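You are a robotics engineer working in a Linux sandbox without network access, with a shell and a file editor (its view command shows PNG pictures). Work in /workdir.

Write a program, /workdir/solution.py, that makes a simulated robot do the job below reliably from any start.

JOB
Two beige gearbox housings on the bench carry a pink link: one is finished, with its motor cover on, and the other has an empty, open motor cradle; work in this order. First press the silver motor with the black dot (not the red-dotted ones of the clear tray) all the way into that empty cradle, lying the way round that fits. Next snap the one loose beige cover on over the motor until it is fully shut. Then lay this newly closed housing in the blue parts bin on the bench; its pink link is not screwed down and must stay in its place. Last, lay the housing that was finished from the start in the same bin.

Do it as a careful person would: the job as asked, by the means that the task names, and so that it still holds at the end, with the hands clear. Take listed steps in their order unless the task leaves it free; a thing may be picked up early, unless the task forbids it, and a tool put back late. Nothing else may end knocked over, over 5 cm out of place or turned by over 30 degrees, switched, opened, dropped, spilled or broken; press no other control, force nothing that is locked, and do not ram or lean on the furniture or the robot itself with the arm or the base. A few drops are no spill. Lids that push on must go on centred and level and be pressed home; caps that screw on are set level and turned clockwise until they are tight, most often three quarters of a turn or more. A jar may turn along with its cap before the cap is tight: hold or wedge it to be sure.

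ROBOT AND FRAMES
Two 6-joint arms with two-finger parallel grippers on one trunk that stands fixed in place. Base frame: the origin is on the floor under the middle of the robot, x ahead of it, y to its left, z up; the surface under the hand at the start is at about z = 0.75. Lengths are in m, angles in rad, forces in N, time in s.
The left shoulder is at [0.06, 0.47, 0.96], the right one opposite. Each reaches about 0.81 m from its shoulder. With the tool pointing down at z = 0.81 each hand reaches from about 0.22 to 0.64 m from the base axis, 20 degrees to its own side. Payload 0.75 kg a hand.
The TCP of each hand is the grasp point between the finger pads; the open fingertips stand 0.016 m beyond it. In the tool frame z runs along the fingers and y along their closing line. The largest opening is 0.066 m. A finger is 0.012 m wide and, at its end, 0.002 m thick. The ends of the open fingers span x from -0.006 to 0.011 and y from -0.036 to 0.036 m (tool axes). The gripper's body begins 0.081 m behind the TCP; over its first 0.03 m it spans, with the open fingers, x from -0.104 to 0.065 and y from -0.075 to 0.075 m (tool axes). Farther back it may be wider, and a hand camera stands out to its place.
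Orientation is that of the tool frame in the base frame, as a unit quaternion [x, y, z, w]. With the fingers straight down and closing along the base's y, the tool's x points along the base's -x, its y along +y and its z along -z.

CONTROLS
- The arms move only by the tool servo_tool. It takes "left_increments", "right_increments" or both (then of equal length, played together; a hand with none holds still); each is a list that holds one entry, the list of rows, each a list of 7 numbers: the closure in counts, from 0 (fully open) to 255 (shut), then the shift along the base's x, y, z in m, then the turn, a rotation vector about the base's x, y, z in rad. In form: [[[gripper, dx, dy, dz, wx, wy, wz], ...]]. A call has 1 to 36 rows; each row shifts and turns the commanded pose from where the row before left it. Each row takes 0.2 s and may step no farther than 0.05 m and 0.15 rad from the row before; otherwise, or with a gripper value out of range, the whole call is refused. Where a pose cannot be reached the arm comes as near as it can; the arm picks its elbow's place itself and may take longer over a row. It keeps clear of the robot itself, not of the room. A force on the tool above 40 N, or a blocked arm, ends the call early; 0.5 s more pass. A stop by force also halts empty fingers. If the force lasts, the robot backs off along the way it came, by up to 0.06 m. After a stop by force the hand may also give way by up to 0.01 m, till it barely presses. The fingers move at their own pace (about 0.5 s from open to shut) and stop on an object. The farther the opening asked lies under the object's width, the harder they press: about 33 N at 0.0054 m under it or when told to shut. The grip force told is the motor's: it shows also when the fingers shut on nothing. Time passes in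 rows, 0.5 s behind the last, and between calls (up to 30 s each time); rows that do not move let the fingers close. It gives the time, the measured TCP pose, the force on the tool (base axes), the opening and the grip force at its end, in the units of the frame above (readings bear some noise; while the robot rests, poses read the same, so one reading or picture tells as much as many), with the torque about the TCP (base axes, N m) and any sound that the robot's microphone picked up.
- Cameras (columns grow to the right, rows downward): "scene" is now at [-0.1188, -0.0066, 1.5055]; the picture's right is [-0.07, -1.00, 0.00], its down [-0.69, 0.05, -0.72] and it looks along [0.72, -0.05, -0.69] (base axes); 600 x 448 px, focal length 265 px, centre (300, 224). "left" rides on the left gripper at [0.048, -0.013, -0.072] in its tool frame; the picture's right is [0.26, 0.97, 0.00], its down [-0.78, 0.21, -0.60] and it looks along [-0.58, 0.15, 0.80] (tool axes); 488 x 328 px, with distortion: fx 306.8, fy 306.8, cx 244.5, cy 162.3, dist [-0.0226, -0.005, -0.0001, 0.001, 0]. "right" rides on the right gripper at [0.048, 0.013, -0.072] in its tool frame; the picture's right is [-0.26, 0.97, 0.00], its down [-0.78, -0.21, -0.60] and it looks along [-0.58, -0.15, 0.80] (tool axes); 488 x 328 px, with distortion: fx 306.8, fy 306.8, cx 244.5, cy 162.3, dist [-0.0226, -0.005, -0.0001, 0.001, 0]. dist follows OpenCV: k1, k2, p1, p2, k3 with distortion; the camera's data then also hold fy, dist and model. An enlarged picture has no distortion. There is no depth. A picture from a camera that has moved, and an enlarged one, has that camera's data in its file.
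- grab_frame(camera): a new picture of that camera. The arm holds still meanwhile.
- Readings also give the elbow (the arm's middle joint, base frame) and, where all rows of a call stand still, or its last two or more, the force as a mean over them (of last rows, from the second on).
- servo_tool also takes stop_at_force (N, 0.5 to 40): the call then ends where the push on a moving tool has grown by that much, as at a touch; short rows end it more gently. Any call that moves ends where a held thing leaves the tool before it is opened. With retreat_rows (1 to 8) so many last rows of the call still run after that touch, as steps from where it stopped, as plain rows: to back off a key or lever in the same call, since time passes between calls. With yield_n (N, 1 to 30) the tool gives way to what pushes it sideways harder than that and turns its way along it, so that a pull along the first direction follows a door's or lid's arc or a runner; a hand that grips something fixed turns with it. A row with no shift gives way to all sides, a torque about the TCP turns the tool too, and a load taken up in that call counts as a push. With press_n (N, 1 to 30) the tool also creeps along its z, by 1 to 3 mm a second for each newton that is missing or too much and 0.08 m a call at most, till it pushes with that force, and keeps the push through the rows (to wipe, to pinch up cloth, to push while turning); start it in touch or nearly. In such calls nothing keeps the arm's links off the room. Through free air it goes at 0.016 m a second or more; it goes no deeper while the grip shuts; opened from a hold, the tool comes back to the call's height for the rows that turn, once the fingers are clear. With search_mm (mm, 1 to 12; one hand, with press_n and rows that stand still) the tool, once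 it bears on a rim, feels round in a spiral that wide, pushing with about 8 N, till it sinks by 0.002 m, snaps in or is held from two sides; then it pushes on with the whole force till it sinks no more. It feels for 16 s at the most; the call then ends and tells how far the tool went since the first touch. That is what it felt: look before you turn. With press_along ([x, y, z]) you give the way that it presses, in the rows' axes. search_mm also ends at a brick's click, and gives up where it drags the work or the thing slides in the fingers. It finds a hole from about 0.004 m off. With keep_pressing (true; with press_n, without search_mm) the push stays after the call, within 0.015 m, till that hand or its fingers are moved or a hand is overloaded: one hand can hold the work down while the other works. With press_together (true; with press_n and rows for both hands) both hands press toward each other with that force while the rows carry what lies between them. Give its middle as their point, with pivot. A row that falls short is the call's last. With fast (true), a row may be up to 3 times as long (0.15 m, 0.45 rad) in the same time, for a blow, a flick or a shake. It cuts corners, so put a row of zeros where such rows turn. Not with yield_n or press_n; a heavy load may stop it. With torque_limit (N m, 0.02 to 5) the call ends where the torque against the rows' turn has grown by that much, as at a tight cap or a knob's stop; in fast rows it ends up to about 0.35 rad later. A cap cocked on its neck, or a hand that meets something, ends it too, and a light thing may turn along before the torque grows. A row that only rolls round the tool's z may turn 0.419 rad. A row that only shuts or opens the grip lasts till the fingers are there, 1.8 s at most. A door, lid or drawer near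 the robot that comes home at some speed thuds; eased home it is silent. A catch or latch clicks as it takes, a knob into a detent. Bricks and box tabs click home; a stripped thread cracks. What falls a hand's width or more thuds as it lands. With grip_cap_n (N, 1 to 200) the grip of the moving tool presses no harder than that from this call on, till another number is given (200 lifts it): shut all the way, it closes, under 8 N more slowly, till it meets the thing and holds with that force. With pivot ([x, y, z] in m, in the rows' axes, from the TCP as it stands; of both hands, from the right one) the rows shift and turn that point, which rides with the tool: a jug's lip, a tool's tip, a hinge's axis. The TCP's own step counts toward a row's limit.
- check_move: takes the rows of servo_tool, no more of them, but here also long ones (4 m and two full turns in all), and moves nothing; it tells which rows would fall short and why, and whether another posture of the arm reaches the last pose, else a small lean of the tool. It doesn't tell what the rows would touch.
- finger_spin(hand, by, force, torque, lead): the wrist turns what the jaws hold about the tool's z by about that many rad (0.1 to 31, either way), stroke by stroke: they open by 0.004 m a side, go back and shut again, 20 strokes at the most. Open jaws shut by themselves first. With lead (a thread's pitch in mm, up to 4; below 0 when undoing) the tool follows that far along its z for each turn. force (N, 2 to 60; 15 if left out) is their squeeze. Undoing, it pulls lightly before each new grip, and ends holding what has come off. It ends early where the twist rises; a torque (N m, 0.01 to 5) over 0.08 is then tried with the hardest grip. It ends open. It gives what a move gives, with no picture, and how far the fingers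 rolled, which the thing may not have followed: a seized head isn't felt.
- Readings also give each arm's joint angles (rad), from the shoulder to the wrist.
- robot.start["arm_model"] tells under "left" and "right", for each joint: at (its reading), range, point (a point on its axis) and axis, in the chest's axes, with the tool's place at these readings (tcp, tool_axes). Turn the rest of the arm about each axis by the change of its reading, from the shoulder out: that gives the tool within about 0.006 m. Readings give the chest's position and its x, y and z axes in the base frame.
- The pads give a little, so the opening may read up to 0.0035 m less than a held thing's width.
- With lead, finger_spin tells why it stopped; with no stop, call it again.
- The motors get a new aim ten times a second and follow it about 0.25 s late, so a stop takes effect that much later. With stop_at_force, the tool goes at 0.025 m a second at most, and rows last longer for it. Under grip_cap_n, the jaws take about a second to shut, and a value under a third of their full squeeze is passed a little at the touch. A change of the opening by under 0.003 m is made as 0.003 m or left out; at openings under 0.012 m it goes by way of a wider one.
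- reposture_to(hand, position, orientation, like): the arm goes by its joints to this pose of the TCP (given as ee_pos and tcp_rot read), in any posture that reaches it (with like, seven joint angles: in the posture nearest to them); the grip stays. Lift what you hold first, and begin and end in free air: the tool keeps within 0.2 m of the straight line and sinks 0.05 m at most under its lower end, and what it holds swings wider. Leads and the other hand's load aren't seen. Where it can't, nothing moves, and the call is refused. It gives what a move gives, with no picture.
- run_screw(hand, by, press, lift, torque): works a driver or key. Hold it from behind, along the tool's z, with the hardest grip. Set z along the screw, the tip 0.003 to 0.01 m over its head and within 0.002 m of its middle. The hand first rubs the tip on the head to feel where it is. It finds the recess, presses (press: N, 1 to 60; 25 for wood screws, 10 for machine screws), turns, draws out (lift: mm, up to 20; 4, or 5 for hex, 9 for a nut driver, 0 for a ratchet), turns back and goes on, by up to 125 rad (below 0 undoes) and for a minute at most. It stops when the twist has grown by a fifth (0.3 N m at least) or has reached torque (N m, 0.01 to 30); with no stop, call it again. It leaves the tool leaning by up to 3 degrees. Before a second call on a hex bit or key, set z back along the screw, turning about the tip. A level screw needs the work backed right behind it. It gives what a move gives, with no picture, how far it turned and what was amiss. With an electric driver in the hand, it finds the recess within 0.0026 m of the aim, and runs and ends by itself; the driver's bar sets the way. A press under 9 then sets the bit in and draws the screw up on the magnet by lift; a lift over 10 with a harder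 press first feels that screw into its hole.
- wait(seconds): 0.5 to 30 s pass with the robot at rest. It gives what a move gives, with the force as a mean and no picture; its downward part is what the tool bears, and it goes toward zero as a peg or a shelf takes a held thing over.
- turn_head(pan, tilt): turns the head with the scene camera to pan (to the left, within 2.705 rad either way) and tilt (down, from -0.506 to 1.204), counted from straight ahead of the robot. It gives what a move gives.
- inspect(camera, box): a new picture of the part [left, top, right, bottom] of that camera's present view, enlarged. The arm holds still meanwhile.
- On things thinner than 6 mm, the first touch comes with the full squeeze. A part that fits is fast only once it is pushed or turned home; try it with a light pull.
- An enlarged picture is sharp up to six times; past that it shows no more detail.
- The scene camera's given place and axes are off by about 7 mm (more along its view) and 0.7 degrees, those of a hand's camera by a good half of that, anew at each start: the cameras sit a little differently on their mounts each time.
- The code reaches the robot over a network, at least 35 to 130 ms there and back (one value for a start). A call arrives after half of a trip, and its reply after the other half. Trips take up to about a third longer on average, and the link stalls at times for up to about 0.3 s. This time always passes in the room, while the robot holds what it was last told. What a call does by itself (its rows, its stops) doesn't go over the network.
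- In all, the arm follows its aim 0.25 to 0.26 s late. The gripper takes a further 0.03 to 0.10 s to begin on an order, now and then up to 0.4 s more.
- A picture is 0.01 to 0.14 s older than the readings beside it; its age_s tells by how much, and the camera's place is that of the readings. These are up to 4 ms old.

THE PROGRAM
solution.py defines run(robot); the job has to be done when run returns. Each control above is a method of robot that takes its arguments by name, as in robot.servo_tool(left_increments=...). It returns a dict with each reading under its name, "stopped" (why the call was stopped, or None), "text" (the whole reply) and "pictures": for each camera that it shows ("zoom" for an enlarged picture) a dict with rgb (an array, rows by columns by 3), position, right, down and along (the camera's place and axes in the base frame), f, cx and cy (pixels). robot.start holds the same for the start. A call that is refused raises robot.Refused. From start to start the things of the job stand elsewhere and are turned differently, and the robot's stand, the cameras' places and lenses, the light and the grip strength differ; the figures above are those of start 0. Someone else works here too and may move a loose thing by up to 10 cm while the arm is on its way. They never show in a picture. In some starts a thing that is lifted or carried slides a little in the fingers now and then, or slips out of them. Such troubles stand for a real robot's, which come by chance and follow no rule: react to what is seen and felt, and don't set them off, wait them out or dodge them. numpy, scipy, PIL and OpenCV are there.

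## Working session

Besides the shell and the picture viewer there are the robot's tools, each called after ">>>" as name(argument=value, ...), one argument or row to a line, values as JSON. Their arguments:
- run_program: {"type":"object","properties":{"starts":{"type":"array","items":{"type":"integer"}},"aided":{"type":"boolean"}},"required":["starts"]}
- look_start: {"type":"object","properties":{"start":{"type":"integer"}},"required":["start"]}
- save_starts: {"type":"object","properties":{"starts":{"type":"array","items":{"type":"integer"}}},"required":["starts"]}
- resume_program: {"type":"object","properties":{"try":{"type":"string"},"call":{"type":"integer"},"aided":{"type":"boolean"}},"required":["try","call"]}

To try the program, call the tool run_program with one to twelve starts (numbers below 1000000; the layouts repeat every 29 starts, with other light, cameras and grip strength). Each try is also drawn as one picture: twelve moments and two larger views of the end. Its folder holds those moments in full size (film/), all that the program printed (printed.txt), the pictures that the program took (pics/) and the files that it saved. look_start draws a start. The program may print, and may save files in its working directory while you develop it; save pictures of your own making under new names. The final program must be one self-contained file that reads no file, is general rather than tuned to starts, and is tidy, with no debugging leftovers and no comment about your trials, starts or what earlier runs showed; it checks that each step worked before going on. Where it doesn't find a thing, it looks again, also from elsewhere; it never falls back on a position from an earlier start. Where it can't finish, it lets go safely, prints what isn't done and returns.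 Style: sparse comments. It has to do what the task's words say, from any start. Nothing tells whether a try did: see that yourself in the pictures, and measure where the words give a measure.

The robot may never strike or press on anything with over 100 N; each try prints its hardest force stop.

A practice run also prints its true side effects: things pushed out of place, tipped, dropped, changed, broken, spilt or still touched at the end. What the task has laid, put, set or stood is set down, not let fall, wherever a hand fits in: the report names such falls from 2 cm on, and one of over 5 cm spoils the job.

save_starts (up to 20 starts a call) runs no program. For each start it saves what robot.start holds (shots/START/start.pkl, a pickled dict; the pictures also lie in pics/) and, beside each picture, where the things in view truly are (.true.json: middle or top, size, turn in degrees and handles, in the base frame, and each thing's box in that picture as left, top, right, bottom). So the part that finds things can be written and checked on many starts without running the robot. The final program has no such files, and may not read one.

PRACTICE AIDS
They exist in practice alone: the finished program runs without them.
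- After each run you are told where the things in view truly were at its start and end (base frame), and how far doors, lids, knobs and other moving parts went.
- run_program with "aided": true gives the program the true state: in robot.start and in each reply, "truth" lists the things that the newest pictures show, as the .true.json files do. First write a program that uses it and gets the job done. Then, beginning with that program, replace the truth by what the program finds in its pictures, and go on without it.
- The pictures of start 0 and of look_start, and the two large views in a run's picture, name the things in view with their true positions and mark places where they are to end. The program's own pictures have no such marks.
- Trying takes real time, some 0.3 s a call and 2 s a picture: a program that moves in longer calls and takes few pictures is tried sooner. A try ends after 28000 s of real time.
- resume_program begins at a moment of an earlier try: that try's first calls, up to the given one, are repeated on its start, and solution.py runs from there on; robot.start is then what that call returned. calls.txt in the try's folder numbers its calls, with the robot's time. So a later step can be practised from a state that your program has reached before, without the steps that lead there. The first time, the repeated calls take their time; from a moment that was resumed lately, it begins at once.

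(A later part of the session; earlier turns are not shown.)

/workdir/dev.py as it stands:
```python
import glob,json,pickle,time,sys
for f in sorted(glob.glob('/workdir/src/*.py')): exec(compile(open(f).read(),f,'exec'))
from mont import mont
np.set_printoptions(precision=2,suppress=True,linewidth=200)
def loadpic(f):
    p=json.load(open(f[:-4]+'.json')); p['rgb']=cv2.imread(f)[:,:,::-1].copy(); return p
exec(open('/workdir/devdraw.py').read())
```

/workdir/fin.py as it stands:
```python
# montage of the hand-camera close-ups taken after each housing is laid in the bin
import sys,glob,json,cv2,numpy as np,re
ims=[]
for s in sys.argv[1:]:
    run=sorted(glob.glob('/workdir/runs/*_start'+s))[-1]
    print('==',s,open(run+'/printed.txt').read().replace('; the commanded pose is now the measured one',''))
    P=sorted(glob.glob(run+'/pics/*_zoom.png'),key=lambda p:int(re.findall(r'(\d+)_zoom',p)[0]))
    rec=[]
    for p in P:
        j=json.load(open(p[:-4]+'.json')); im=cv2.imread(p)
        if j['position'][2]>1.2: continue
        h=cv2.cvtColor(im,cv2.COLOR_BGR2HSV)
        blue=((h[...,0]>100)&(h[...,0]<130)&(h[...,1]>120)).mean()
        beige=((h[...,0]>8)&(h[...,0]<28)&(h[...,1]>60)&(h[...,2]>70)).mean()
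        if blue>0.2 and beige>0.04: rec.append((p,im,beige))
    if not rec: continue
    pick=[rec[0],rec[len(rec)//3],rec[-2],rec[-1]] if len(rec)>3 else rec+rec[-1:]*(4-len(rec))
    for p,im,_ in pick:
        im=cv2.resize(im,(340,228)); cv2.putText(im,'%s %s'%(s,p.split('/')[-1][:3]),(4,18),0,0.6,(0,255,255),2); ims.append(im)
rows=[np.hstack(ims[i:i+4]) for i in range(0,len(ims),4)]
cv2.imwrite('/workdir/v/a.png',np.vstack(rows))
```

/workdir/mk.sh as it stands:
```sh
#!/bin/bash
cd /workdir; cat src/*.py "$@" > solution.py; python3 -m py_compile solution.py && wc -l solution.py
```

View /workdir/v/a.png

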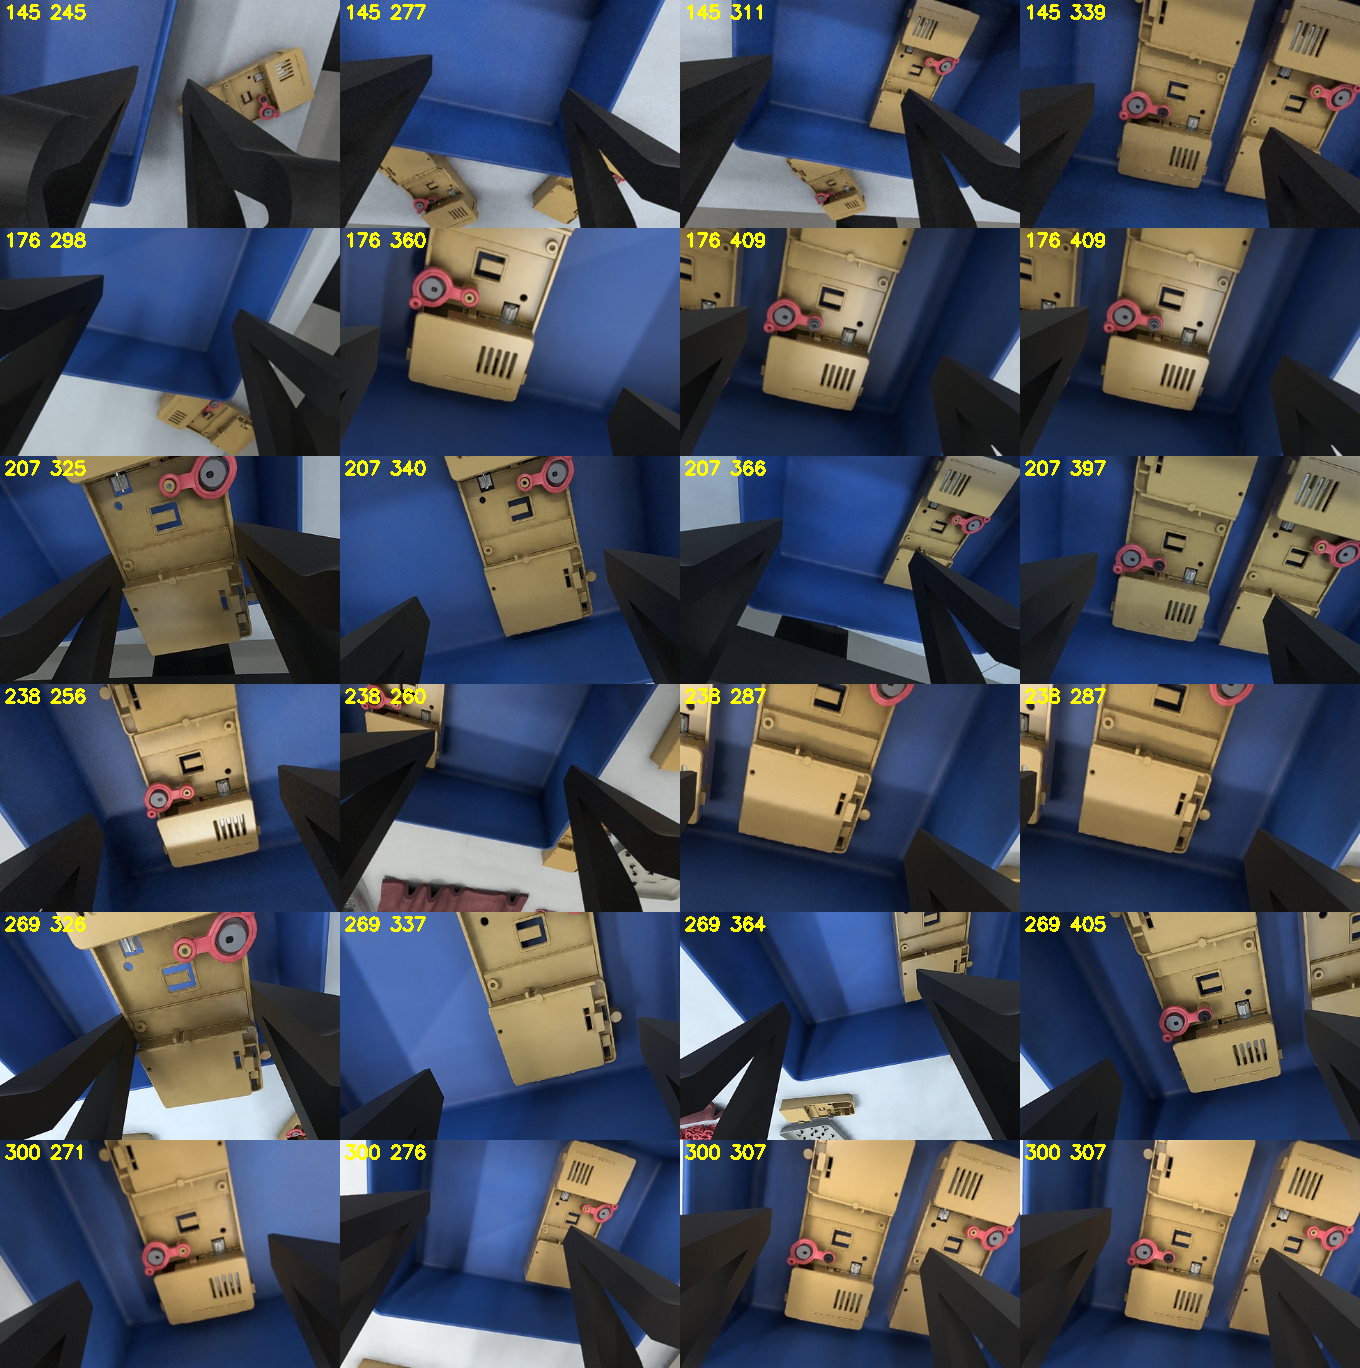

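>>> run_program(
  starts=[331,362,393,424,455,486],
)

```text
start 331: the program ran to its end; ended at 545 s after 364 calls; force stops 0; side effects: none; picture: runs/048_start331/film.png
truly, at the start (base frame, m): black-dotted motor middle [0.282, 0.095, 0.757], turned 47.0 degrees; motor cradle of the housing with a loose link top [0.26, -0.067, 0.752], turned 44.0 degrees; housing with a loose link middle [0.296, -0.083, 0.761], turned 44.0 degrees; pin bin top [0.526, 0.079, 0.754], turned -10.0 degrees; closed motor housing middle [0.239, 0.301, 0.761], turned -161.0 degrees; reject dish middle [0.49, -0.115, 0.762], turned 90.0 degrees; motor cover middle [0.37, 0.15, 0.756], turned 90.0 degrees; pin bin middle [0.526, 0.079, 0.787], turned -10.0 degrees; marker pen middle [0.56, -0.12, 0.759], turned 102.0 degrees; bare housing middle [0.511, 0.296, 0.761], turned 81.0 degrees; motor cover middle [0.255, 0.263, 0.767], turned -161.0 degrees; screw tray middle [0.565, 0.425, 0.758], turned 93.0 degrees; bare housing middle [0.509, 0.547, 0.761], turned 94.0 degrees; toy motor middle [0.675, -0.069, 0.772], turned 92.0 degrees; toy motor middle [0.675, -0.094, 0.772], turned 91.0 degrees; toy motor middle [0.676, -0.119, 0.772], turned 92.0 degrees
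truly, at the end (base frame, m): black-dotted motor middle [0.492, 0.105, 0.763], turned 80.0 degrees; motor cradle of the housing with a loose link top [0.492, 0.105, 0.756], turned 79.0 degrees; housing with a loose link middle [0.53, 0.113, 0.765], turned 79.0 degrees; pin bin top [0.526, 0.079, 0.754], turned -10.0 degrees; closed motor housing middle [0.521, 0.044, 0.765], turned 79.0 degrees; bare housing middle [0.509, 0.547, 0.761], turned 94.0 degrees; washer-head screw middle [0.534, 0.427, 0.756], turned 148.0 degrees; washer-head screw middle [0.535, 0.391, 0.756], turned -58.0 degrees; washer-head screw middle [0.533, 0.369, 0.756], turned -8.0 degrees; washer-head screw middle [0.551, 0.412, 0.756], turned -102.0 degrees; bare housing middle [0.514, 0.615, 0.761], turned 87.0 degrees; ink pad middle [0.525, -0.575, 0.758], turned 90.0 degrees; screw tray middle [0.565, 0.425, 0.758], turned 93.0 degrees; bare housing middle [0.511, 0.296, 0.761], turned 81.0 degrees; parts scale middle [0.545, -0.32, 0.759], turned 90.0 degrees; rubber stamp middle [0.6, -0.47, 0.789], turned -180.0 degrees
truly, parts that move: parts scale tare button slides from 0 (shut) to 2 (open) mm: -0 at the start, -0 to -0 on the way, -0 at the end
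the motor is not where it was

start 362: the program ran to its end; ended at 474 s after 314 calls; force stops 1, the hardest at 40 N; side effects: none; picture: runs/048_start362/film.png
truly, at the start (base frame, m): black-dotted motor middle [0.406, -0.051, 0.757], turned -70.0 degrees; motor cradle of the housing with a loose link top [0.262, -0.051, 0.752], turned 18.0 degrees; housing with a loose link middle [0.288, -0.08, 0.761], turned 18.0 degrees; pin bin top [0.573, 0.022, 0.754], turned 179.0 degrees; closed motor housing middle [0.344, 0.238, 0.761], turned -97.0 degrees; motor cover middle [0.385, 0.236, 0.767], turned -97.0 degrees; bare housing middle [0.561, 0.246, 0.761], turned 81.0 degrees; motor cover middle [0.42, 0.1, 0.756], turned 90.0 degrees; crank link middle [0.296, -0.06, 0.767], turned 18.0 degrees; screw tray middle [0.615, 0.375, 0.758], turned 93.0 degrees; steel pin middle [0.6, 0.405, 0.755], turned -100.0 degrees; steel pin middle [0.625, 0.415, 0.755], turned 130.0 degrees; steel pin middle [0.64, 0.395, 0.755], turned 100.0 degrees; pin bin middle [0.573, 0.022, 0.787], turned 179.0 degrees; bare housing middle [0.559, 0.497, 0.761], turned 94.0 degrees; bare housing middle [0.564, 0.565, 0.761], turned 87.0 degrees
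truly, at the end (base frame, m): black-dotted motor middle [0.603, -0.004, 0.763], turned -91.0 degrees; motor cradle of the housing with a loose link top [0.603, -0.004, 0.756], turned -91.0 degrees; housing with a loose link middle [0.567, -0.018, 0.765], turned -91.0 degrees; pin bin top [0.57, 0.016, 0.754], turned 179.0 degrees; closed motor housing middle [0.567, 0.046, 0.765], turned -92.0 degrees; bare housing middle [0.559, 0.497, 0.761], turned 94.0 degrees; bare housing middle [0.564, 0.565, 0.761], turned 87.0 degrees; steel pin middle [0.6, 0.405, 0.755], turned -100.0 degrees; parts scale middle [0.595, -0.37, 0.759], turned 90.0 degrees; steel pin middle [0.625, 0.415, 0.755], turned 130.0 degrees; screw tray middle [0.615, 0.375, 0.758], turned 93.0 degrees; ink pad middle [0.575, -0.625, 0.758], turned 90.0 degrees; rubber stamp middle [0.65, -0.52, 0.789], turned -180.0 degrees; steel pin middle [0.64, 0.395, 0.755], turned 100.0 degrees; bare housing middle [0.561, 0.246, 0.761], turned 81.0 degrees; reject dish middle [0.54, -0.165, 0.762], turned 90.0 degrees
truly, parts that move: parts scale tare button slides from 0 (shut) to 2 (open) mm: -0 at the start, -0 to -0 on the way, -0 at the end

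start 393: the program ran to its end; ended at 614 s after 388 calls; force stops 1, the hardest at 40 N; side effects: parts bin was pushed out of place; picture: runs/048_start393/film.png
truly, at the start (base frame, m): black-dotted motor middle [0.268, 0.008, 0.757], turned -152.0 degrees; motor cradle of the housing with a loose link top [0.316, -0.126, 0.752], turned 27.0 degrees; housing with a loose link middle [0.346, -0.151, 0.761], turned 27.0 degrees; pin bin top [0.533, 0.079, 0.754], turned -105.0 degrees; closed motor housing middle [0.277, 0.187, 0.761], turned -155.0 degrees; motor cover middle [0.297, 0.15, 0.767], turned -155.0 degrees; motor cover middle [0.37, 0.1, 0.756], turned 90.0 degrees; crank link middle [0.351, -0.13, 0.767], turned 27.0 degrees; bare housing middle [0.511, 0.246, 0.761], turned 81.0 degrees; pin bin middle [0.533, 0.079, 0.787], turned -105.0 degrees; reject dish middle [0.49, -0.165, 0.762], turned 90.0 degrees; marker pen middle [0.56, -0.17, 0.759], turned 102.0 degrees; screw tray middle [0.565, 0.375, 0.758], turned 93.0 degrees; parts scale middle [0.545, -0.37, 0.759], turned 90.0 degrees; bare housing middle [0.509, 0.497, 0.761], turned 94.0 degrees; toy motor middle [0.675, -0.144, 0.772], turned 91.0 degrees
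truly, at the end (base frame, m): motor cradle of the housing with a loose link top [0.415, 0.058, 0.756], turned 167.0 degrees; housing with a loose link middle [0.408, 0.097, 0.765], turned 167.0 degrees; pin bin top [0.443, 0.085, 0.754], turned -103.0 degrees; closed motor housing middle [0.275, 0.187, 0.761], turned -152.0 degrees; bare housing middle [0.509, 0.497, 0.761], turned 94.0 degrees; bare housing middle [0.514, 0.565, 0.761], turned 87.0 degrees; screw tray middle [0.565, 0.375, 0.758], turned 93.0 degrees; bare housing middle [0.511, 0.246, 0.761], turned 81.0 degrees; parts scale middle [0.545, -0.37, 0.759], turned 90.0 degrees; ink pad middle [0.525, -0.625, 0.758], turned 90.0 degrees; rubber stamp middle [0.6, -0.52, 0.789], turned -180.0 degrees; motor cover middle [0.296, 0.151, 0.767], turned -152.0 degrees; grease tin middle [0.68, 0.57, 0.76], turned 90.0 degrees; supply switch middle [0.551, 0.772, 0.814], slid to 0.009 (shut 0.0, open 0.009); direction switch middle [0.689, 0.629, 0.786], slid to 0.0 (shut 0.0, open 0.008); parts scale tare button middle [0.631, -0.315, 0.769], slid to -0.0 (shut 0.0, open 0.002)
truly, parts that move: parts scale tare button slides from 0 (shut) to 2 (open) mm: -0 at the start, -0 to -0 on the way, -0 at the end; direction switch slides from 0 (shut) to 8 (open) mm: 0 at the start, 0 to 0 on the way, 0 at the end; supply switch slides from 0 (shut) to 9 (open) mm: 9 at the start, 9 to 9 on the way, 9 at the end
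the left arm stopped: stopped in row 3 (left hand): the force on the tool passed its limit at 40 N (the readings are from after the stop); the commanded pose is now the measured one
the left hand does not get to its place
the left hand does not get to its place
there is no place to put the finished housing down
the left hand does not get to its place
the left hand does not get to its place
the left hand does not get to its place
the left hand does not get to its place
the finished housing is not where it was
the finished housing is not where it was
the left hand does not get to its place
the blue bin is not where it was
the blue bin is not where it was
Not done: lay the finished housing in the bin; put the bin back and draw the hands away

start 424: the program ran to its end; ended at 466 s after 312 calls; force stops 0; side effects: none; picture: runs/048_start424/film.png
truly, at the start (base frame, m): black-dotted motor middle [0.341, 0.013, 0.757], turned 52.0 degrees; motor cradle of the housing with a loose link top [0.329, -0.159, 0.752], turned -65.0 degrees; housing with a loose link middle [0.303, -0.189, 0.761], turned -65.0 degrees; pin bin top [0.57, -0.06, 0.754], turned 90.0 degrees; closed motor housing middle [0.322, 0.256, 0.761], turned 3.0 degrees; motor cover middle [0.42, 0.05, 0.756], turned 90.0 degrees; crank link middle [0.335, 0.273, 0.767], turned 3.0 degrees; motor cover middle [0.317, 0.297, 0.767], turned 3.0 degrees; bare housing middle [0.561, 0.196, 0.761], turned 81.0 degrees; reject dish middle [0.54, -0.215, 0.762], turned 90.0 degrees; pin bin middle [0.57, -0.06, 0.787], turned 90.0 degrees; marker pen middle [0.61, -0.22, 0.759], turned 102.0 degrees; screw tray middle [0.615, 0.325, 0.758], turned 93.0 degrees; parts scale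 middle [0.595, -0.42, 0.759], turned 90.0 degrees; bare housing middle [0.559, 0.447, 0.761], turned 94.0 degrees; toy motor middle [0.725, -0.194, 0.772], turned 91.0 degrees
truly, at the end (base frame, m): black-dotted motor middle [0.548, -0.095, 0.763], turned -180.0 degrees; motor cradle of the housing with a loose link top [0.548, -0.095, 0.756], turned 180.0 degrees; housing with a loose link middle [0.532, -0.059, 0.765], turned 180.0 degrees; pin bin top [0.569, -0.057, 0.754], turned 90.0 degrees; closed motor housing middle [0.605, -0.06, 0.765], turned 0.0 degrees; bare housing middle [0.559, 0.447, 0.761], turned 94.0 degrees; bare housing middle [0.564, 0.515, 0.761], turned 87.0 degrees; parts scale middle [0.595, -0.42, 0.759], turned 90.0 degrees; reject dish middle [0.54, -0.215, 0.762], turned 90.0 degrees; screw tray middle [0.615, 0.325, 0.758], turned 93.0 degrees; rubber stamp middle [0.65, -0.57, 0.789], turned -180.0 degrees; ink pad middle [0.575, -0.675, 0.758], turned 90.0 degrees; screwdriver power supply middle [0.58, 0.74, 0.78], turned 90.0 degrees; bare housing middle [0.561, 0.196, 0.761], turned 81.0 degrees; marker pen middle [0.61, -0.22, 0.759], turned 102.0 degrees
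truly, parts that move: parts scale tare button slides from 0 (shut) to 2 (open) mm: -0 at the start, -0 to -0 on the way, -0 at the end

start 455: the program ran to its end; ended at 477 s after 282 calls; force stops 0; side effects: none; picture: runs/048_start455/film.png
truly, at the start (base frame, m): black-dotted motor middle [0.408, 0.042, 0.757], turned 116.0 degrees; motor cradle of the housing with a loose link top [0.25, -0.002, 0.752], turned 31.0 degrees; housing with a loose link middle [0.282, -0.025, 0.761], turned 31.0 degrees; pin bin top [0.57, -0.01, 0.754], turned 90.0 degrees; closed motor housing middle [0.329, 0.171, 0.761], turned 175.0 degrees; motor cover middle [0.328, 0.13, 0.767], turned 175.0 degrees; washer-head screw middle [0.325, 0.156, 0.766], turned 175.0 degrees; crank link middle [0.314, 0.156, 0.767], turned 175.0 degrees; reject dish middle [0.54, -0.165, 0.762], turned 90.0 degrees; motor cover middle [0.42, 0.1, 0.756], turned 90.0 degrees; toy motor middle [0.342, 0.134, 0.759], turned 175.0 degrees; pin bin middle [0.57, -0.01, 0.787], turned 90.0 degrees; marker pen middle [0.61, -0.17, 0.759], turned 102.0 degrees; bare housing middle [0.561, 0.246, 0.761], turned 81.0 degrees; parts scale middle [0.595, -0.37, 0.759], turned 90.0 degrees; toy motor middle [0.725, -0.118, 0.772], turned 92.0 degrees
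truly, at the end (base frame, m): black-dotted motor middle [0.549, -0.043, 0.763], turned -180.0 degrees; motor cradle of the housing with a loose link top [0.549, -0.043, 0.756], turned -179.0 degrees; housing with a loose link middle [0.533, -0.007, 0.765], turned -179.0 degrees; pin bin top [0.568, -0.006, 0.754], turned 91.0 degrees; closed motor housing middle [0.603, -0.006, 0.765], turned -180.0 degrees; bare housing middle [0.559, 0.498, 0.761], turned 94.0 degrees; bare housing middle [0.564, 0.565, 0.761], turned 87.0 degrees; parts scale middle [0.595, -0.37, 0.759], turned 90.0 degrees; screw tray middle [0.615, 0.375, 0.758], turned 93.0 degrees; ink pad middle [0.575, -0.625, 0.758], turned 90.0 degrees; bare housing middle [0.561, 0.246, 0.761], turned 81.0 degrees; rubber stamp middle [0.65, -0.52, 0.789], turned -180.0 degrees; reject dish middle [0.54, -0.165, 0.762], turned 90.0 degrees
truly, parts that move: parts scale tare button slides from 0 (shut) to 2 (open) mm: -0 at the start, -0 to -0 on the way, -0 at the end

start 486: the program ran to its end; ended at 485 s after 296 calls; force stops 0; side effects: none; picture: runs/048_start486/film.png
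truly, at the start (base frame, m): black-dotted motor middle [0.32, 0.082, 0.757], turned -92.0 degrees; motor cradle of the housing with a loose link top [0.257, -0.185, 0.752], turned -169.0 degrees; housing with a loose link middle [0.235, -0.152, 0.761], turned -169.0 degrees; pin bin top [0.52, -0.06, 0.754], turned 90.0 degrees; closed motor housing middle [0.335, 0.187, 0.761], turned -100.0 degrees; reject dish middle [0.49, -0.215, 0.762], turned 90.0 degrees; crank link middle [0.224, -0.171, 0.767], turned -169.0 degrees; pin bin middle [0.52, -0.06, 0.787], turned 90.0 degrees; marker pen middle [0.56, -0.22, 0.759], turned 102.0 degrees; motor cover middle [0.37, 0.05, 0.756], turned 90.0 degrees; crank link middle [0.348, 0.171, 0.767], turned -100.0 degrees; motor cover middle [0.376, 0.182, 0.767], turned -100.0 degrees; toy motor middle [0.373, 0.196, 0.759], turned -100.0 degrees; toy motor middle [0.675, -0.169, 0.772], turned 92.0 degrees; toy motor middle [0.675, -0.194, 0.772], turned 91.0 degrees; toy motor middle [0.676, -0.219, 0.772], turned 92.0 degrees
truly, at the end (base frame, m): black-dotted motor middle [0.5, -0.098, 0.763], turned -179.0 degrees; motor cradle of the housing with a loose link top [0.5, -0.098, 0.756], turned -179.0 degrees; housing with a loose link middle [0.484, -0.062, 0.765], turned -179.0 degrees; pin bin top [0.52, -0.059, 0.754], turned 90.0 degrees; closed motor housing middle [0.56, -0.059, 0.765], turned 0.0 degrees; bare housing middle [0.509, 0.447, 0.761], turned 94.0 degrees; bare housing middle [0.514, 0.515, 0.761], turned 87.0 degrees; parts scale middle [0.545, -0.42, 0.759], turned 90.0 degrees; screw tray middle [0.565, 0.325, 0.758], turned 93.0 degrees; rubber stamp middle [0.6, -0.57, 0.789],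 turned -180.0 degrees; ink pad middle [0.525, -0.675, 0.758], turned 90.0 degrees; reject dish middle [0.49, -0.215, 0.762], turned 90.0 degrees; bare housing middle [0.511, 0.196, 0.761], turned 81.0 degrees; screwdriver power supply middle [0.53, 0.74, 0.78], turned 90.0 degrees; grease tin middle [0.68, 0.52, 0.76], turned 90.0 degrees; marker pen middle [0.56, -0.22, 0.759], turned 102.0 degrees
truly, parts that move: parts scale tare button slides from 0 (shut) to 2 (open) mm: -0 at the start, -0 to -0 on the way, -0 at the end
```

```bash
cd /workdir && python3 fin.py 331 362 393 424 455 486 >/dev/null
```

```text
(no output)
```

View /workdir/v/a.png

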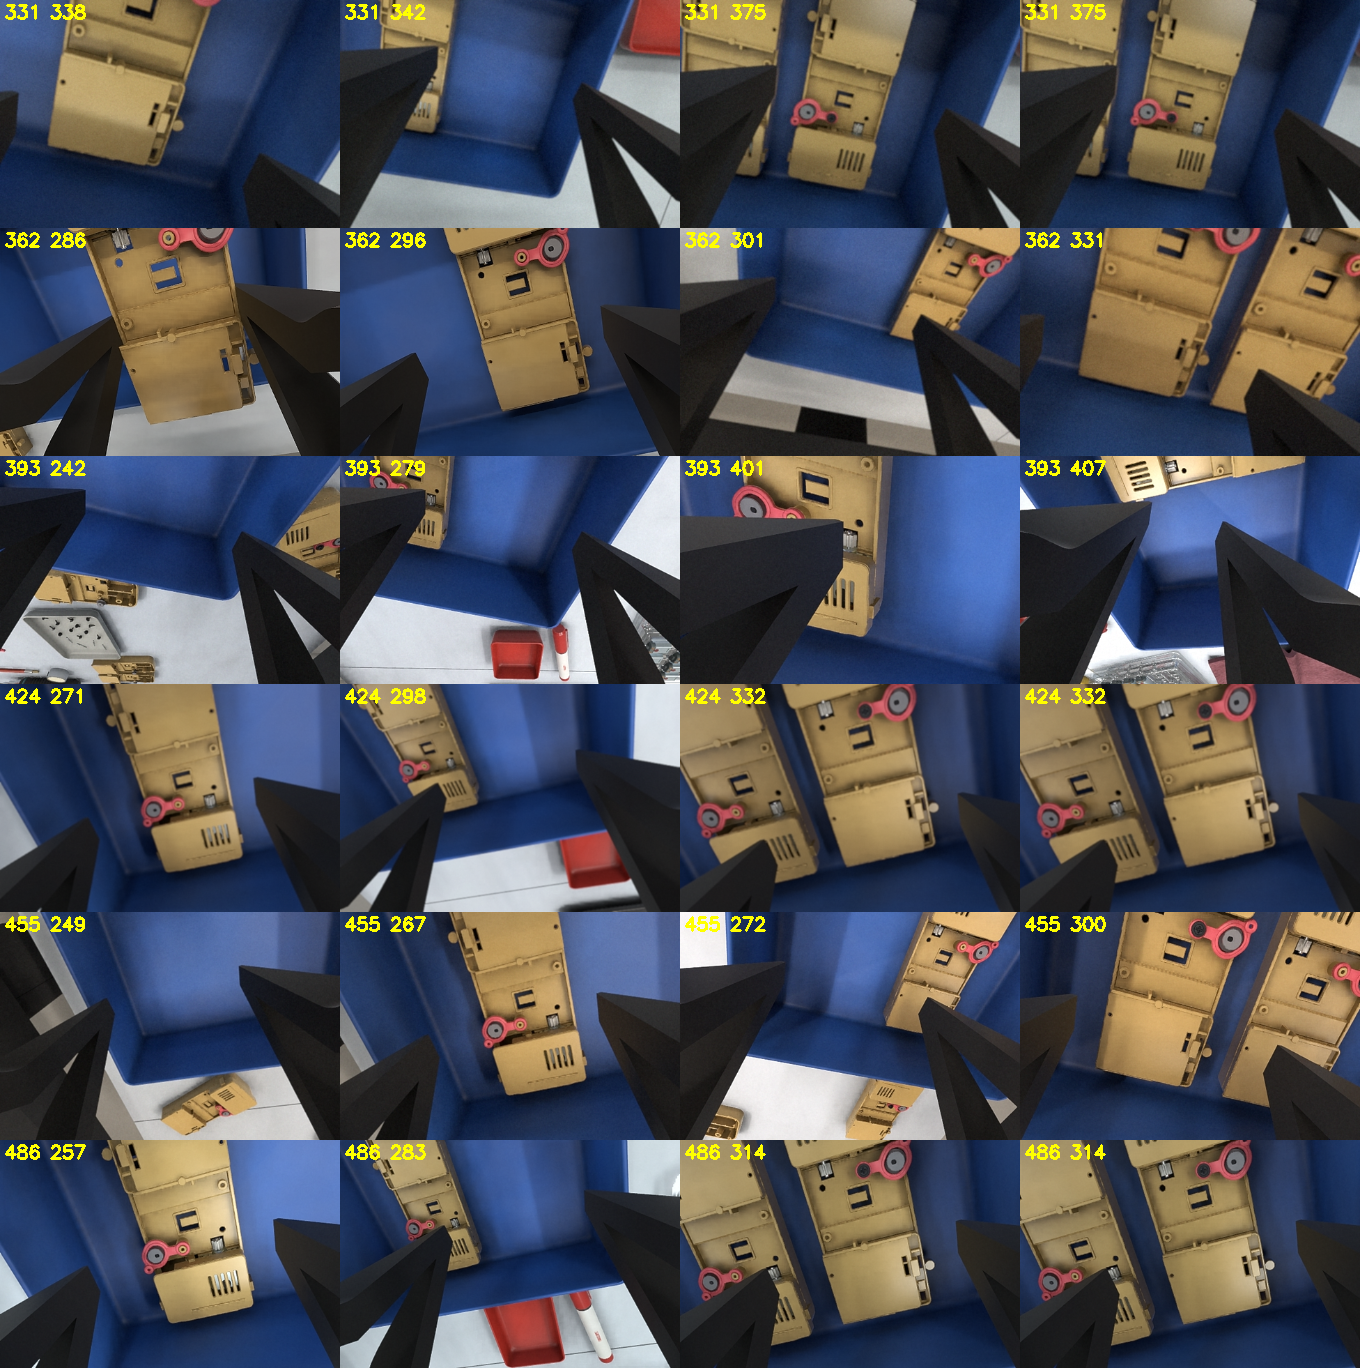

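View /workdir/runs/048_start393/film.png

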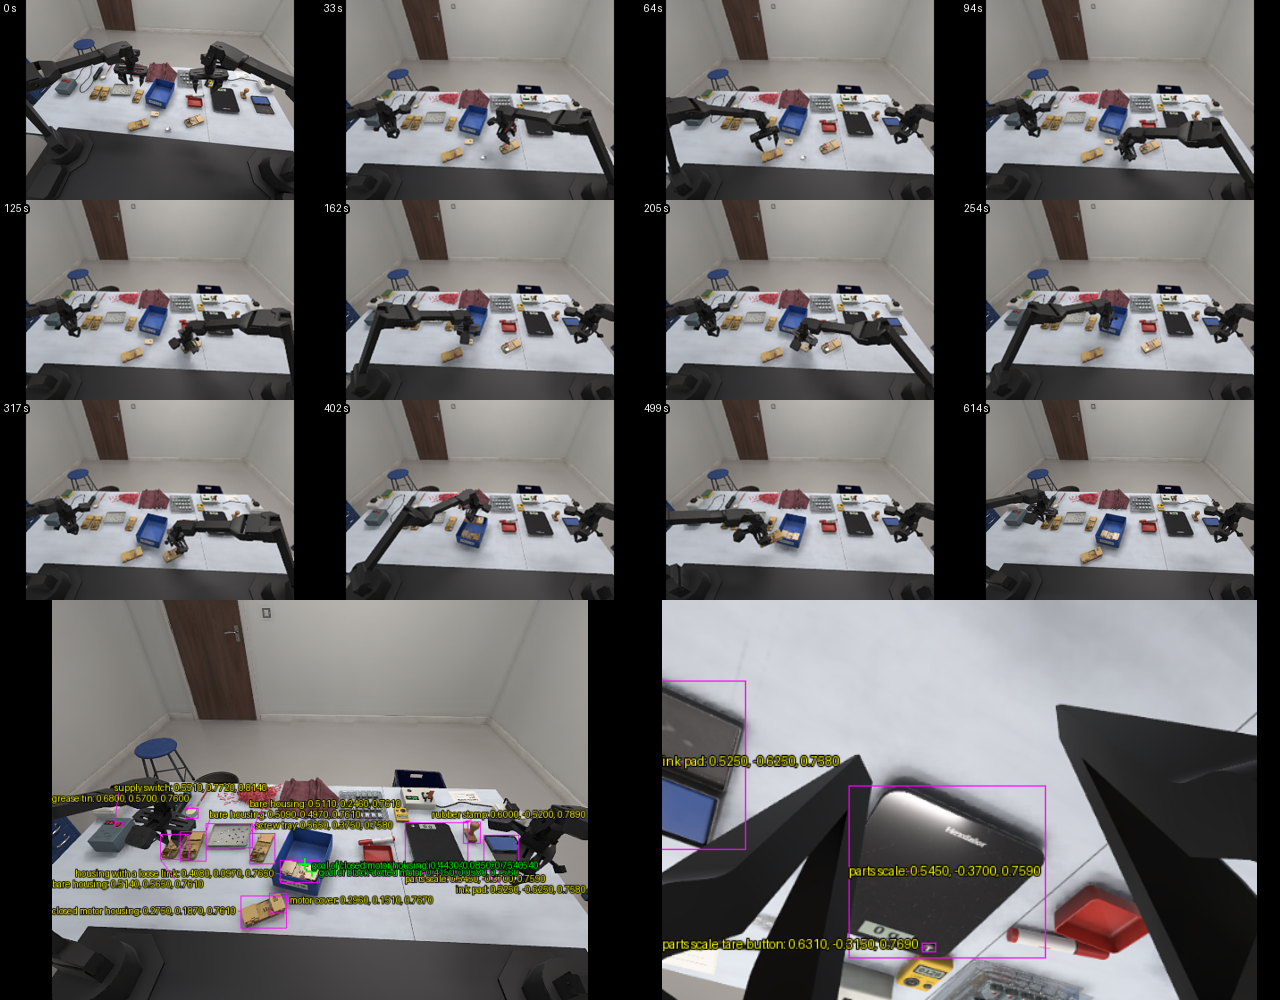

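```bash
cd /workdir && sed -n '255,388p' runs/048_start393/calls.txt | awk '{printf "%s:%s:%s  ", $1,$2,substr($4,1,5)} END {print ""}'; grep -c . runs/048_start393/calls.txt; cat lag.py | head -30
```

```text
255:393.4:servo  256:394.4:servo  257:395.3:servo  258:397.3:servo  259:401.7:servo  260:401.7:inspe  261:401.9:inspe  262:403.1:servo  263:404.7:servo  264:408.1:servo  265:409.1:servo  266:410.0:servo  267:411.2:servo  268:413.6:servo  269:414.5:servo  270:415.5:servo  271:416.5:servo  272:417.4:servo  273:418.4:servo  274:420.0:servo  275:421.1:servo  276:423.5:servo  277:426.7:servo  278:426.7:inspe  279:426.9:inspe  280:427.2:inspe  281:429.2:inspe  282:435.4:servo  283:435.5:inspe  284:439.8:servo  285:439.9:inspe  286:441.4:servo  287:442.3:servo  288:443.4:servo  289:444.4:servo  290:445.4:servo  291:445.4:inspe  292:447.1:servo  293:448.0:servo  294:449.0:servo  295:450.0:servo  296:450.9:servo  297:451.9:servo  298:452.9:servo  299:453.8:servo  300:454.8:servo  301:455.8:servo  302:456.7:servo  303:458.7:servo  304:463.1:servo  305:464.2:servo  306:465.9:servo  307:466.7:servo  308:467.4:servo  309:469.0:servo  310:473.6:servo  311:477.6:servo  312:478.8:servo  313:480.4:servo  314:483.3:servo  315:484.5:servo  316:486.1:servo  317:489.1:servo  318:490.1:servo  319:491.3:servo  320:492.8:servo  321:495.6:servo  322:496.6:servo  323:497.8:servo  324:499.3:servo  325:501.7:servo  326:502.6:servo  327:503.6:servo  328:504.9:servo  329:507.2:servo  330:508.2:servo  331:509.2:servo  332:510.1:servo  333:511.1:servo  334:512.1:servo  335:513.0:servo  336:514.0:servo  337:515.0:servo  338:515.9:servo  339:516.9:servo  340:518.5:servo  341:519.6:servo  342:522.1:servo  343:529.7:servo  344:529.7:inspe  345:529.9:inspe  346:530.2:inspe  347:532.2:inspe  348:544.8:servo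  349:544.9:inspe  350:554.2:servo  351:554.3:inspe  352:555.1:servo  353:555.1:inspe  354:555.3:inspe  355:555.6:inspe  356:557.6:inspe  357:566.8:servo  358:566.8:inspe  359:576.0:servo  360:576.1:inspe  361:577.4:servo  362:578.8:servo  363:578.8:inspe  364:580.1:servo  365:583.4:servo  366:583.5:inspe  367:587.0:servo  368:587.9:servo  369:588.0:inspe  370:588.8:servo  371:594.8:servo  372:598.2:servo  373:604.4:servo  374:604.4:inspe  375:604.6:inspe  376:604.9:inspe  377:607.6:servo  378:607.6:inspe  379:608.4:servo  380:609.2:servo  381:609.2:inspe  382:609.4:inspe  383:609.7:inspe  384:611.5:servo  385:612.3:servo  386:612.4:inspe  387:613.2:servo  388:613.9:servo  
388
import sys; sys.path.insert(0,'/workdir')
from dev import *
import glob as G
s=sys.argv[1]; run=sorted(G.glob('/workdir/runs/*_start'+s))[-1] if '_' not in s else '/workdir/runs/'+s
L=pickle.load(open(run+'/log.pkl','rb')); t0,t1=float(sys.argv[2]),float(sys.argv[3]); name=sys.argv[4] if len(sys.argv)>4 else 'right'; side=SIDE[name]
np.set_printoptions(formatter={'float':lambda x:'%5.1f'%x})
pc=pq=pp=None
for c,k,r,aims in L['calls']:
    if not t0<=r['time']<=t1: continue
    T=pose(r[name+'_ee_pos'],Rotation.from_quat(r[name+'_tcp_rot']).as_matrix())@TIP
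    q=np.delete(r[name+'_joint angles'],2); J=jacobian(q,side); q=q+J.T@np.linalg.solve(J@J.T+0.3*np.eye(3),(T-forward(q,side))[:3,3])
    cmd=inverse(aims[list(SIDE).index(name)],side)
    if pc is not None: print('%6.1f n%-2d dc'%(r['time'],len(k.get(name+'_increments',[[]])[0])),(cmd-pc)[:5]*1e3,'dq',(q-pq)[:5]*1e3,'lag',(cmd-q)[:5]*1e3,'dp',(T[:3,3]-pp)*1e3)
    pc,pq,pp=cmd,q,T[:3,3]
```

```bash
cd /workdir && ./mk.sh dbg.py
```

```text
1994 solution.py
```

>>> run_program(
  starts=[393],
)

```text
start 393: the program ran to its end; ended at 584 s after 356 calls; force stops 1, the hardest at 40 N; side effects: housing was dropped, not set down; picture: runs/049_start393/film.png
truly, at the start (base frame, m): black-dotted motor middle [0.268, 0.008, 0.757], turned -152.0 degrees; motor cradle of the housing with a loose link top [0.316, -0.126, 0.752], turned 27.0 degrees; housing with a loose link middle [0.346, -0.151, 0.761], turned 27.0 degrees; pin bin top [0.533, 0.079, 0.754], turned -105.0 degrees; closed motor housing middle [0.277, 0.187, 0.761], turned -155.0 degrees; motor cover middle [0.297, 0.15, 0.767], turned -155.0 degrees; motor cover middle [0.37, 0.1, 0.756], turned 90.0 degrees; crank link middle [0.351, -0.13, 0.767], turned 27.0 degrees; bare housing middle [0.511, 0.246, 0.761], turned 81.0 degrees; pin bin middle [0.533, 0.079, 0.787], turned -105.0 degrees; reject dish middle [0.49, -0.165, 0.762], turned 90.0 degrees; marker pen middle [0.56, -0.17, 0.759], turned 102.0 degrees; screw tray middle [0.565, 0.375, 0.758], turned 93.0 degrees; parts scale middle [0.545, -0.37, 0.759], turned 90.0 degrees; bare housing middle [0.509, 0.497, 0.761], turned 94.0 degrees; toy motor middle [0.675, -0.144, 0.772], turned 91.0 degrees
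truly, at the end (base frame, m): motor cradle of the housing with a loose link top [0.499, 0.051, 0.756], turned 164.0 degrees; housing with a loose link middle [0.494, 0.09, 0.765], turned 164.0 degrees; pin bin top [0.529, 0.077, 0.754], turned -106.0 degrees; closed motor housing middle [0.551, 0.04, 0.778], turned -118.0 degrees; bare housing middle [0.509, 0.497, 0.761], turned 94.0 degrees; bare housing middle [0.514, 0.565, 0.761], turned 87.0 degrees; washer-head screw middle [0.534, 0.377, 0.756], turned 148.0 degrees; parts scale middle [0.545, -0.37, 0.759], turned 90.0 degrees; steel pin middle [0.55, 0.405, 0.755], turned -100.0 degrees; washer-head screw middle [0.535, 0.341, 0.756], turned -58.0 degrees; washer-head screw middle [0.551, 0.362, 0.756], turned -102.0 degrees; washer-head screw middle [0.533, 0.319, 0.756], turned -8.0 degrees; washer-head screw middle [0.567, 0.378, 0.756], turned -132.0 degrees; steel pin middle [0.575, 0.415, 0.755], turned 130.0 degrees; screw tray middle [0.565, 0.375, 0.758], turned 93.0 degrees; ink pad middle [0.525, -0.625, 0.758], turned 90.0 degrees
truly, parts that move: parts scale tare button slides from 0 (shut) to 2 (open) mm: -0 at the start, -0 to -0 on the way, -0 at the end; direction switch slides from 0 (shut) to 8 (open) mm: 0 at the start, 0 to 0 on the way, 0 at the end
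```

```bash
cd /workdir && python3 sm.py 393; cat src/b_kin.py src/g_plan.py
```

```text
== 393 583 s: 92:T-mot g(1.1 0.2 6.3 y-0.8) tips(14.5 23.8 764.5) rel(0.0228 764.5) ex-m(-0.1 0.2 0.8 p0.1 0.98/219) <snap> ex-m(0. 0.3 -0.6 p0.3 0.96/275) 157:T-cov Ll 189:T-cov ex-c(-0.3 -0.3 -0.6 p0.5 0.99/86) <snap> ex-c(-0.1 0.2 -1. p0.7 1.00/85) 247:T-blu slide 285:T-hou Lr 328:T-hou Ll 378:T-fin 
  384 lay TROUBLE the left arm stopped: stopped in row 3 (left hand): the force on the tool passed its limit at 40 N Ll 437:T-fin 
  443 stow_finished TROUBLE the left hand does not get to its place v68 HOUSING_SHUT 0.84/167 
  445 recover TROUBLE the left hand does not get to its place v68 HOUSING_SHUT 0.84/167 
  447 recover TROUBLE there is no place to put the finished housing down v68 HOUSING_SHUT 0.84/167 
  457 recover TROUBLE the left hand does not get to its place v68 HOUSING_SHUT 0.84/167 
  458 recover TROUBLE there is no place to put the finished housing down v68 HOUSING_SHUT 0.84/167 
  462 recover TROUBLE there is no place to put the finished housing down v68 HOUSING_SHUT 0.84/167 
  466 recover TROUBLE there is no place to put the finished housing down v68 HOUSING_SHUT 0.84/167 
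  472 recover TROUBLE the left hand does not get to its place v68 HOUSING_SHUT 0.84/167 
  475 recover TROUBLE the left hand does not get to its place v68 HOUSING_SHUT 0.84/167 
  479 recover TROUBLE the left arm stopped: stopped in row 1 (left hand): the arm was blocked; the commanded pose is <thud> 
  483 take TROUBLE the left arm stopped: stopped in row 3 (left hand): the arm was blocked; the commanded pose is no 570:T-blu slide 
  583.8 Not done: lay the finished housing in the bin; put the bin back and draw the hands away


# ---------------------------------------------------------------- arm kinematics, for the point between the fingertips

SIDE = {"right": 1, "left": -1}
TIP = pose((2.5 * MM, 0, 16 * MM))
UPPER_ARM, FOREARM, WRIST, ELBOW_BEND = 0.30594, 0.3, 0.2, 0.1974
LOWEST = np.array([-3.05, -1.81, 0.035, -3.05, -1.83, -3.05])
HIGHEST = np.array([3.05, 1.2217, 3.1, 3.05, 2.199, 3.05])
DOWN = np.diag([-1.0, 1.0, -1.0])


def shoulder(side):
    return np.array([0.06, -0.47 * side, 0.96])


def forward(q, side):
    a, b = q[1] + ELBOW_BEND, q[1] + q[2]
    swing = rz(side * q[0])
    wrist = shoulder(side) + swing @ [UPPER_ARM * np.sin(a) + FOREARM * np.sin(b), 0,
                                      UPPER_ARM * np.cos(a) + FOREARM * np.cos(b)]
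    R = swing @ ry(b) @ rz(side * q[3]) @ ry(q[4]) @ rz(side * q[5])
    return pose(wrist + WRIST * R[:, 2], R) @ TIP


def inverse(T, side):
    """Joint angles for a pose; the arm is stretched towards one that is too far."""
    R = T[:3, :3]
    d = T[:3, 3] - R @ (TIP[:3, 3] + UP * WRIST) - shoulder(side)
    swing = np.arctan2(d[1], d[0])
    bend = np.arccos(np.clip((d @ d - UPPER_ARM ** 2 - FOREARM ** 2) / (2 * UPPER_ARM * FOREARM), -1, 1))
    a = np.arctan2(np.hypot(d[0], d[1]), d[2]) - np.arctan2(FOREARM * np.sin(bend), UPPER_ARM + FOREARM * np.cos(bend))
    M = (rz(swing) @ ry(a + bend)).T @ R
    return np.array([side * swing, a - ELBOW_BEND, bend + ELBOW_BEND, side * np.arctan2(M[1, 2], M[0, 2]),
                     np.arccos(np.clip(M[2, 2], -1, 1)), side * np.arctan2(M[2, 1], -M[2, 0])])


def jacobian(q, side):
    T = forward(q, side)
    return np.column_stack([forward(q + d, side)[:3, 3] - T[:3, 3] for d in np.eye(6) * 1e-5]) / 1e-5


def leeway(q):
    """How far, in rad, a posture stays from the joints' limits and from a stretched elbow or wrist."""
    return min((q - LOWEST).min(), (HIGHEST - q).min(), q[2] - ELBOW_BEND - 0.32, q[4] - 0.25)


def blend(A, B, t):
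    return pose(A[:3, 3] + t * (B - A)[:3, 3], rot(t * rotvec(B[:3, :3] @ A[:3, :3].T)) @ A[:3, :3])


def apart(A, B):
    return norm((B - A)[:3, 3]), norm(rotvec(B[:3, :3] @ A[:3, :3].T))


# ---------------------------------------------------------------- choosing arm, grip and way

PLATFORM = Box(np.eye(4), ((-300, 168), (-800, 800), (500, 890)))
LIFTS = (32 * MM, 60 * MM, 95 * MM)


@functools.lru_cache(None)
def hand_points(width):
    half = width / MM / 2
    points = [(e * min(5 + 0.3 * back, 29), s * (half + t * min(2.3 + 0.34 * back, 25.5)), -back)
              for back in range(0, 93, 4) for s in (-1, 1) for e, t in ((-1, 0), (1, 0), (-1, 1), (0, 1), (1, 1))]
    return np.vstack([np.array(points) * MM,
                      box_corners(np.linspace(-40, 20, 6), np.linspace(-75, 75, 13), [-92]),
                      box_corners((-40, 20), (-75, 0, 75), [-120]),
                      box_corners((37, 48, 62), (-25, -8, 8, 25), (-85, -105)),
                      box_corners(np.linspace(-115, -40, 7), (-30, 0, 30), [-110])])


def room(arm, T, width, boxes, load=None, least=0.0):
    """The arm's leeway at T, and the hand's distance from the given boxes and the robot's body."""
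    q = arm.solve(T)
    if leeway(q) < least:
        return -1, 0
    points = hand_points(width)
    gap = PLATFORM.gap(apply(forward(q, arm.side), points)) + 2 * MM
    points = apply(T, points if load is None else np.vstack([points, load]))
    return leeway(q), min([gap] + [box.gap(points) for box in boxes])


def effort(arm, T, width, boxes, above=0.04):
    play, gap = room(arm, T, width, boxes)
    play = min(play, leeway(arm.solve(raised(T, above))) + 0.07)
    if play < 0.1 or gap < 3 * MM:
        return np.inf
    return (max(0, 0.45 - play) / 0.14) ** 2 + (max(0, 12 * MM - gap) / (4 * MM)) ** 2


def ways(A, B):
    """Level ways from one hand pose to another, turning either way round: on the go, first or last."""
    turn = yaw_of(B[:3, :3] @ A[:3, :3].T)
    far = norm((B - A)[:3, 3])
    for turn in (turn, turn - np.copysign(2 * np.pi, turn)):
        unturned = pose(B[:3, 3], rz(-turn) @ B[:3, :3])
        go, spin = far / 0.025, abs(turn) / 0.12
        for legs in ([(1, 1, max(go, spin))], [(0, 1, spin), (1, 1, go)], [(1, 0, go), (1, 1, spin)]):
            marks = [np.zeros(2)]
            for *end, rows in legs:
                marks += list(np.linspace(marks[-1], end, int(rows) + 2)[1:])
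            yield [pose(blend(A, B, s)[:3, 3], rz(turn * r) @ blend(A, unturned, r)[:3, :3]) for s, r in marks]


def carry_path(arm, thing, hold, width, A, B, boxes):
    """Poses that take a held thing from A to above B, as low as what lies on the way allows."""
    bare = inv(hold)
    load, least = apply(bare, thing.skin), min(0.02, leeway(arm.solve(A)) - 0.08)
    for way in ways(A, B):
        joints = np.array([arm.solve(T) for T in way])
        if np.abs(np.diff(joints, axis=0)).max() > 1:
            continue
        lifts, path = [h for h in LIFTS if BENCH + h > (A @ bare)[2, 3] - 0.02 or h == LIFTS[-1]], []
        for T in way:
            while lifts:
                S = raised(T, BENCH + lifts[0] - (T @ bare)[2, 3])
                play, gap = room(arm, S, width, boxes, load, least)
                if play > least and gap > (3 if T is way[0] or not lifts[1:] else 8) * MM:
                    break
                lifts.pop(0)
            if not lifts:
                break
            last = path[-1] if path else A
            rise = S[2, 3] - last[2, 3]
            if rise > 0.01:
                path += [raised(last, h) for h in np.linspace(0, rise, int(rise / 0.02) + 2)[1:]]
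            path.append(S)
        else:
            return path
    return None


class Plan:
    def __init__(self, cost, arm, grip, goal):
        self.cost, self.arm, self.grip, self.goal = cost, arm, grip, goal


def holds(arms, thing, T, boxes):
    """The cost of each arm and grip that can take the thing from T."""
    costs = {(arm, grip): grip.cost + thing.distrust(arm, grip) + effort(arm, T @ grip.G, grip.opening, boxes)
             for arm in arms for grip in thing.grips}
    return {key: cost for key, cost in costs.items() if cost < np.inf}


def direct(thing, T, takes, goals, boxes, on_the_way, above=0.04):
    """The cheapest plan that brings the thing from T to one of an arm's goals in one grip.

    A thing that is to end aslant is best held so that the hand then stands upright."""
    plans = [Plan(cost + effort(arm, goal @ grip.G, grip.release, boxes, above)
                  + 0.3 * norm(arm.solve(goal @ grip.G) - arm.solve(T @ grip.G))
                  + 12 * (tilt_of(goal) > 0.05) * (np.pi - tilt_of(goal @ grip.G)), arm, grip, goal)
             for (arm, grip), cost in takes.items() for goal in goals(arm)]
    for plan in sorted((p for p in plans if p.cost < np.inf), key=lambda p: p.cost)[:6]:
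        G = plan.grip.G
        if carry_path(plan.arm, thing, G, plan.grip.width, T @ G, plan.goal @ G, on_the_way):
            return plan
    return None
```

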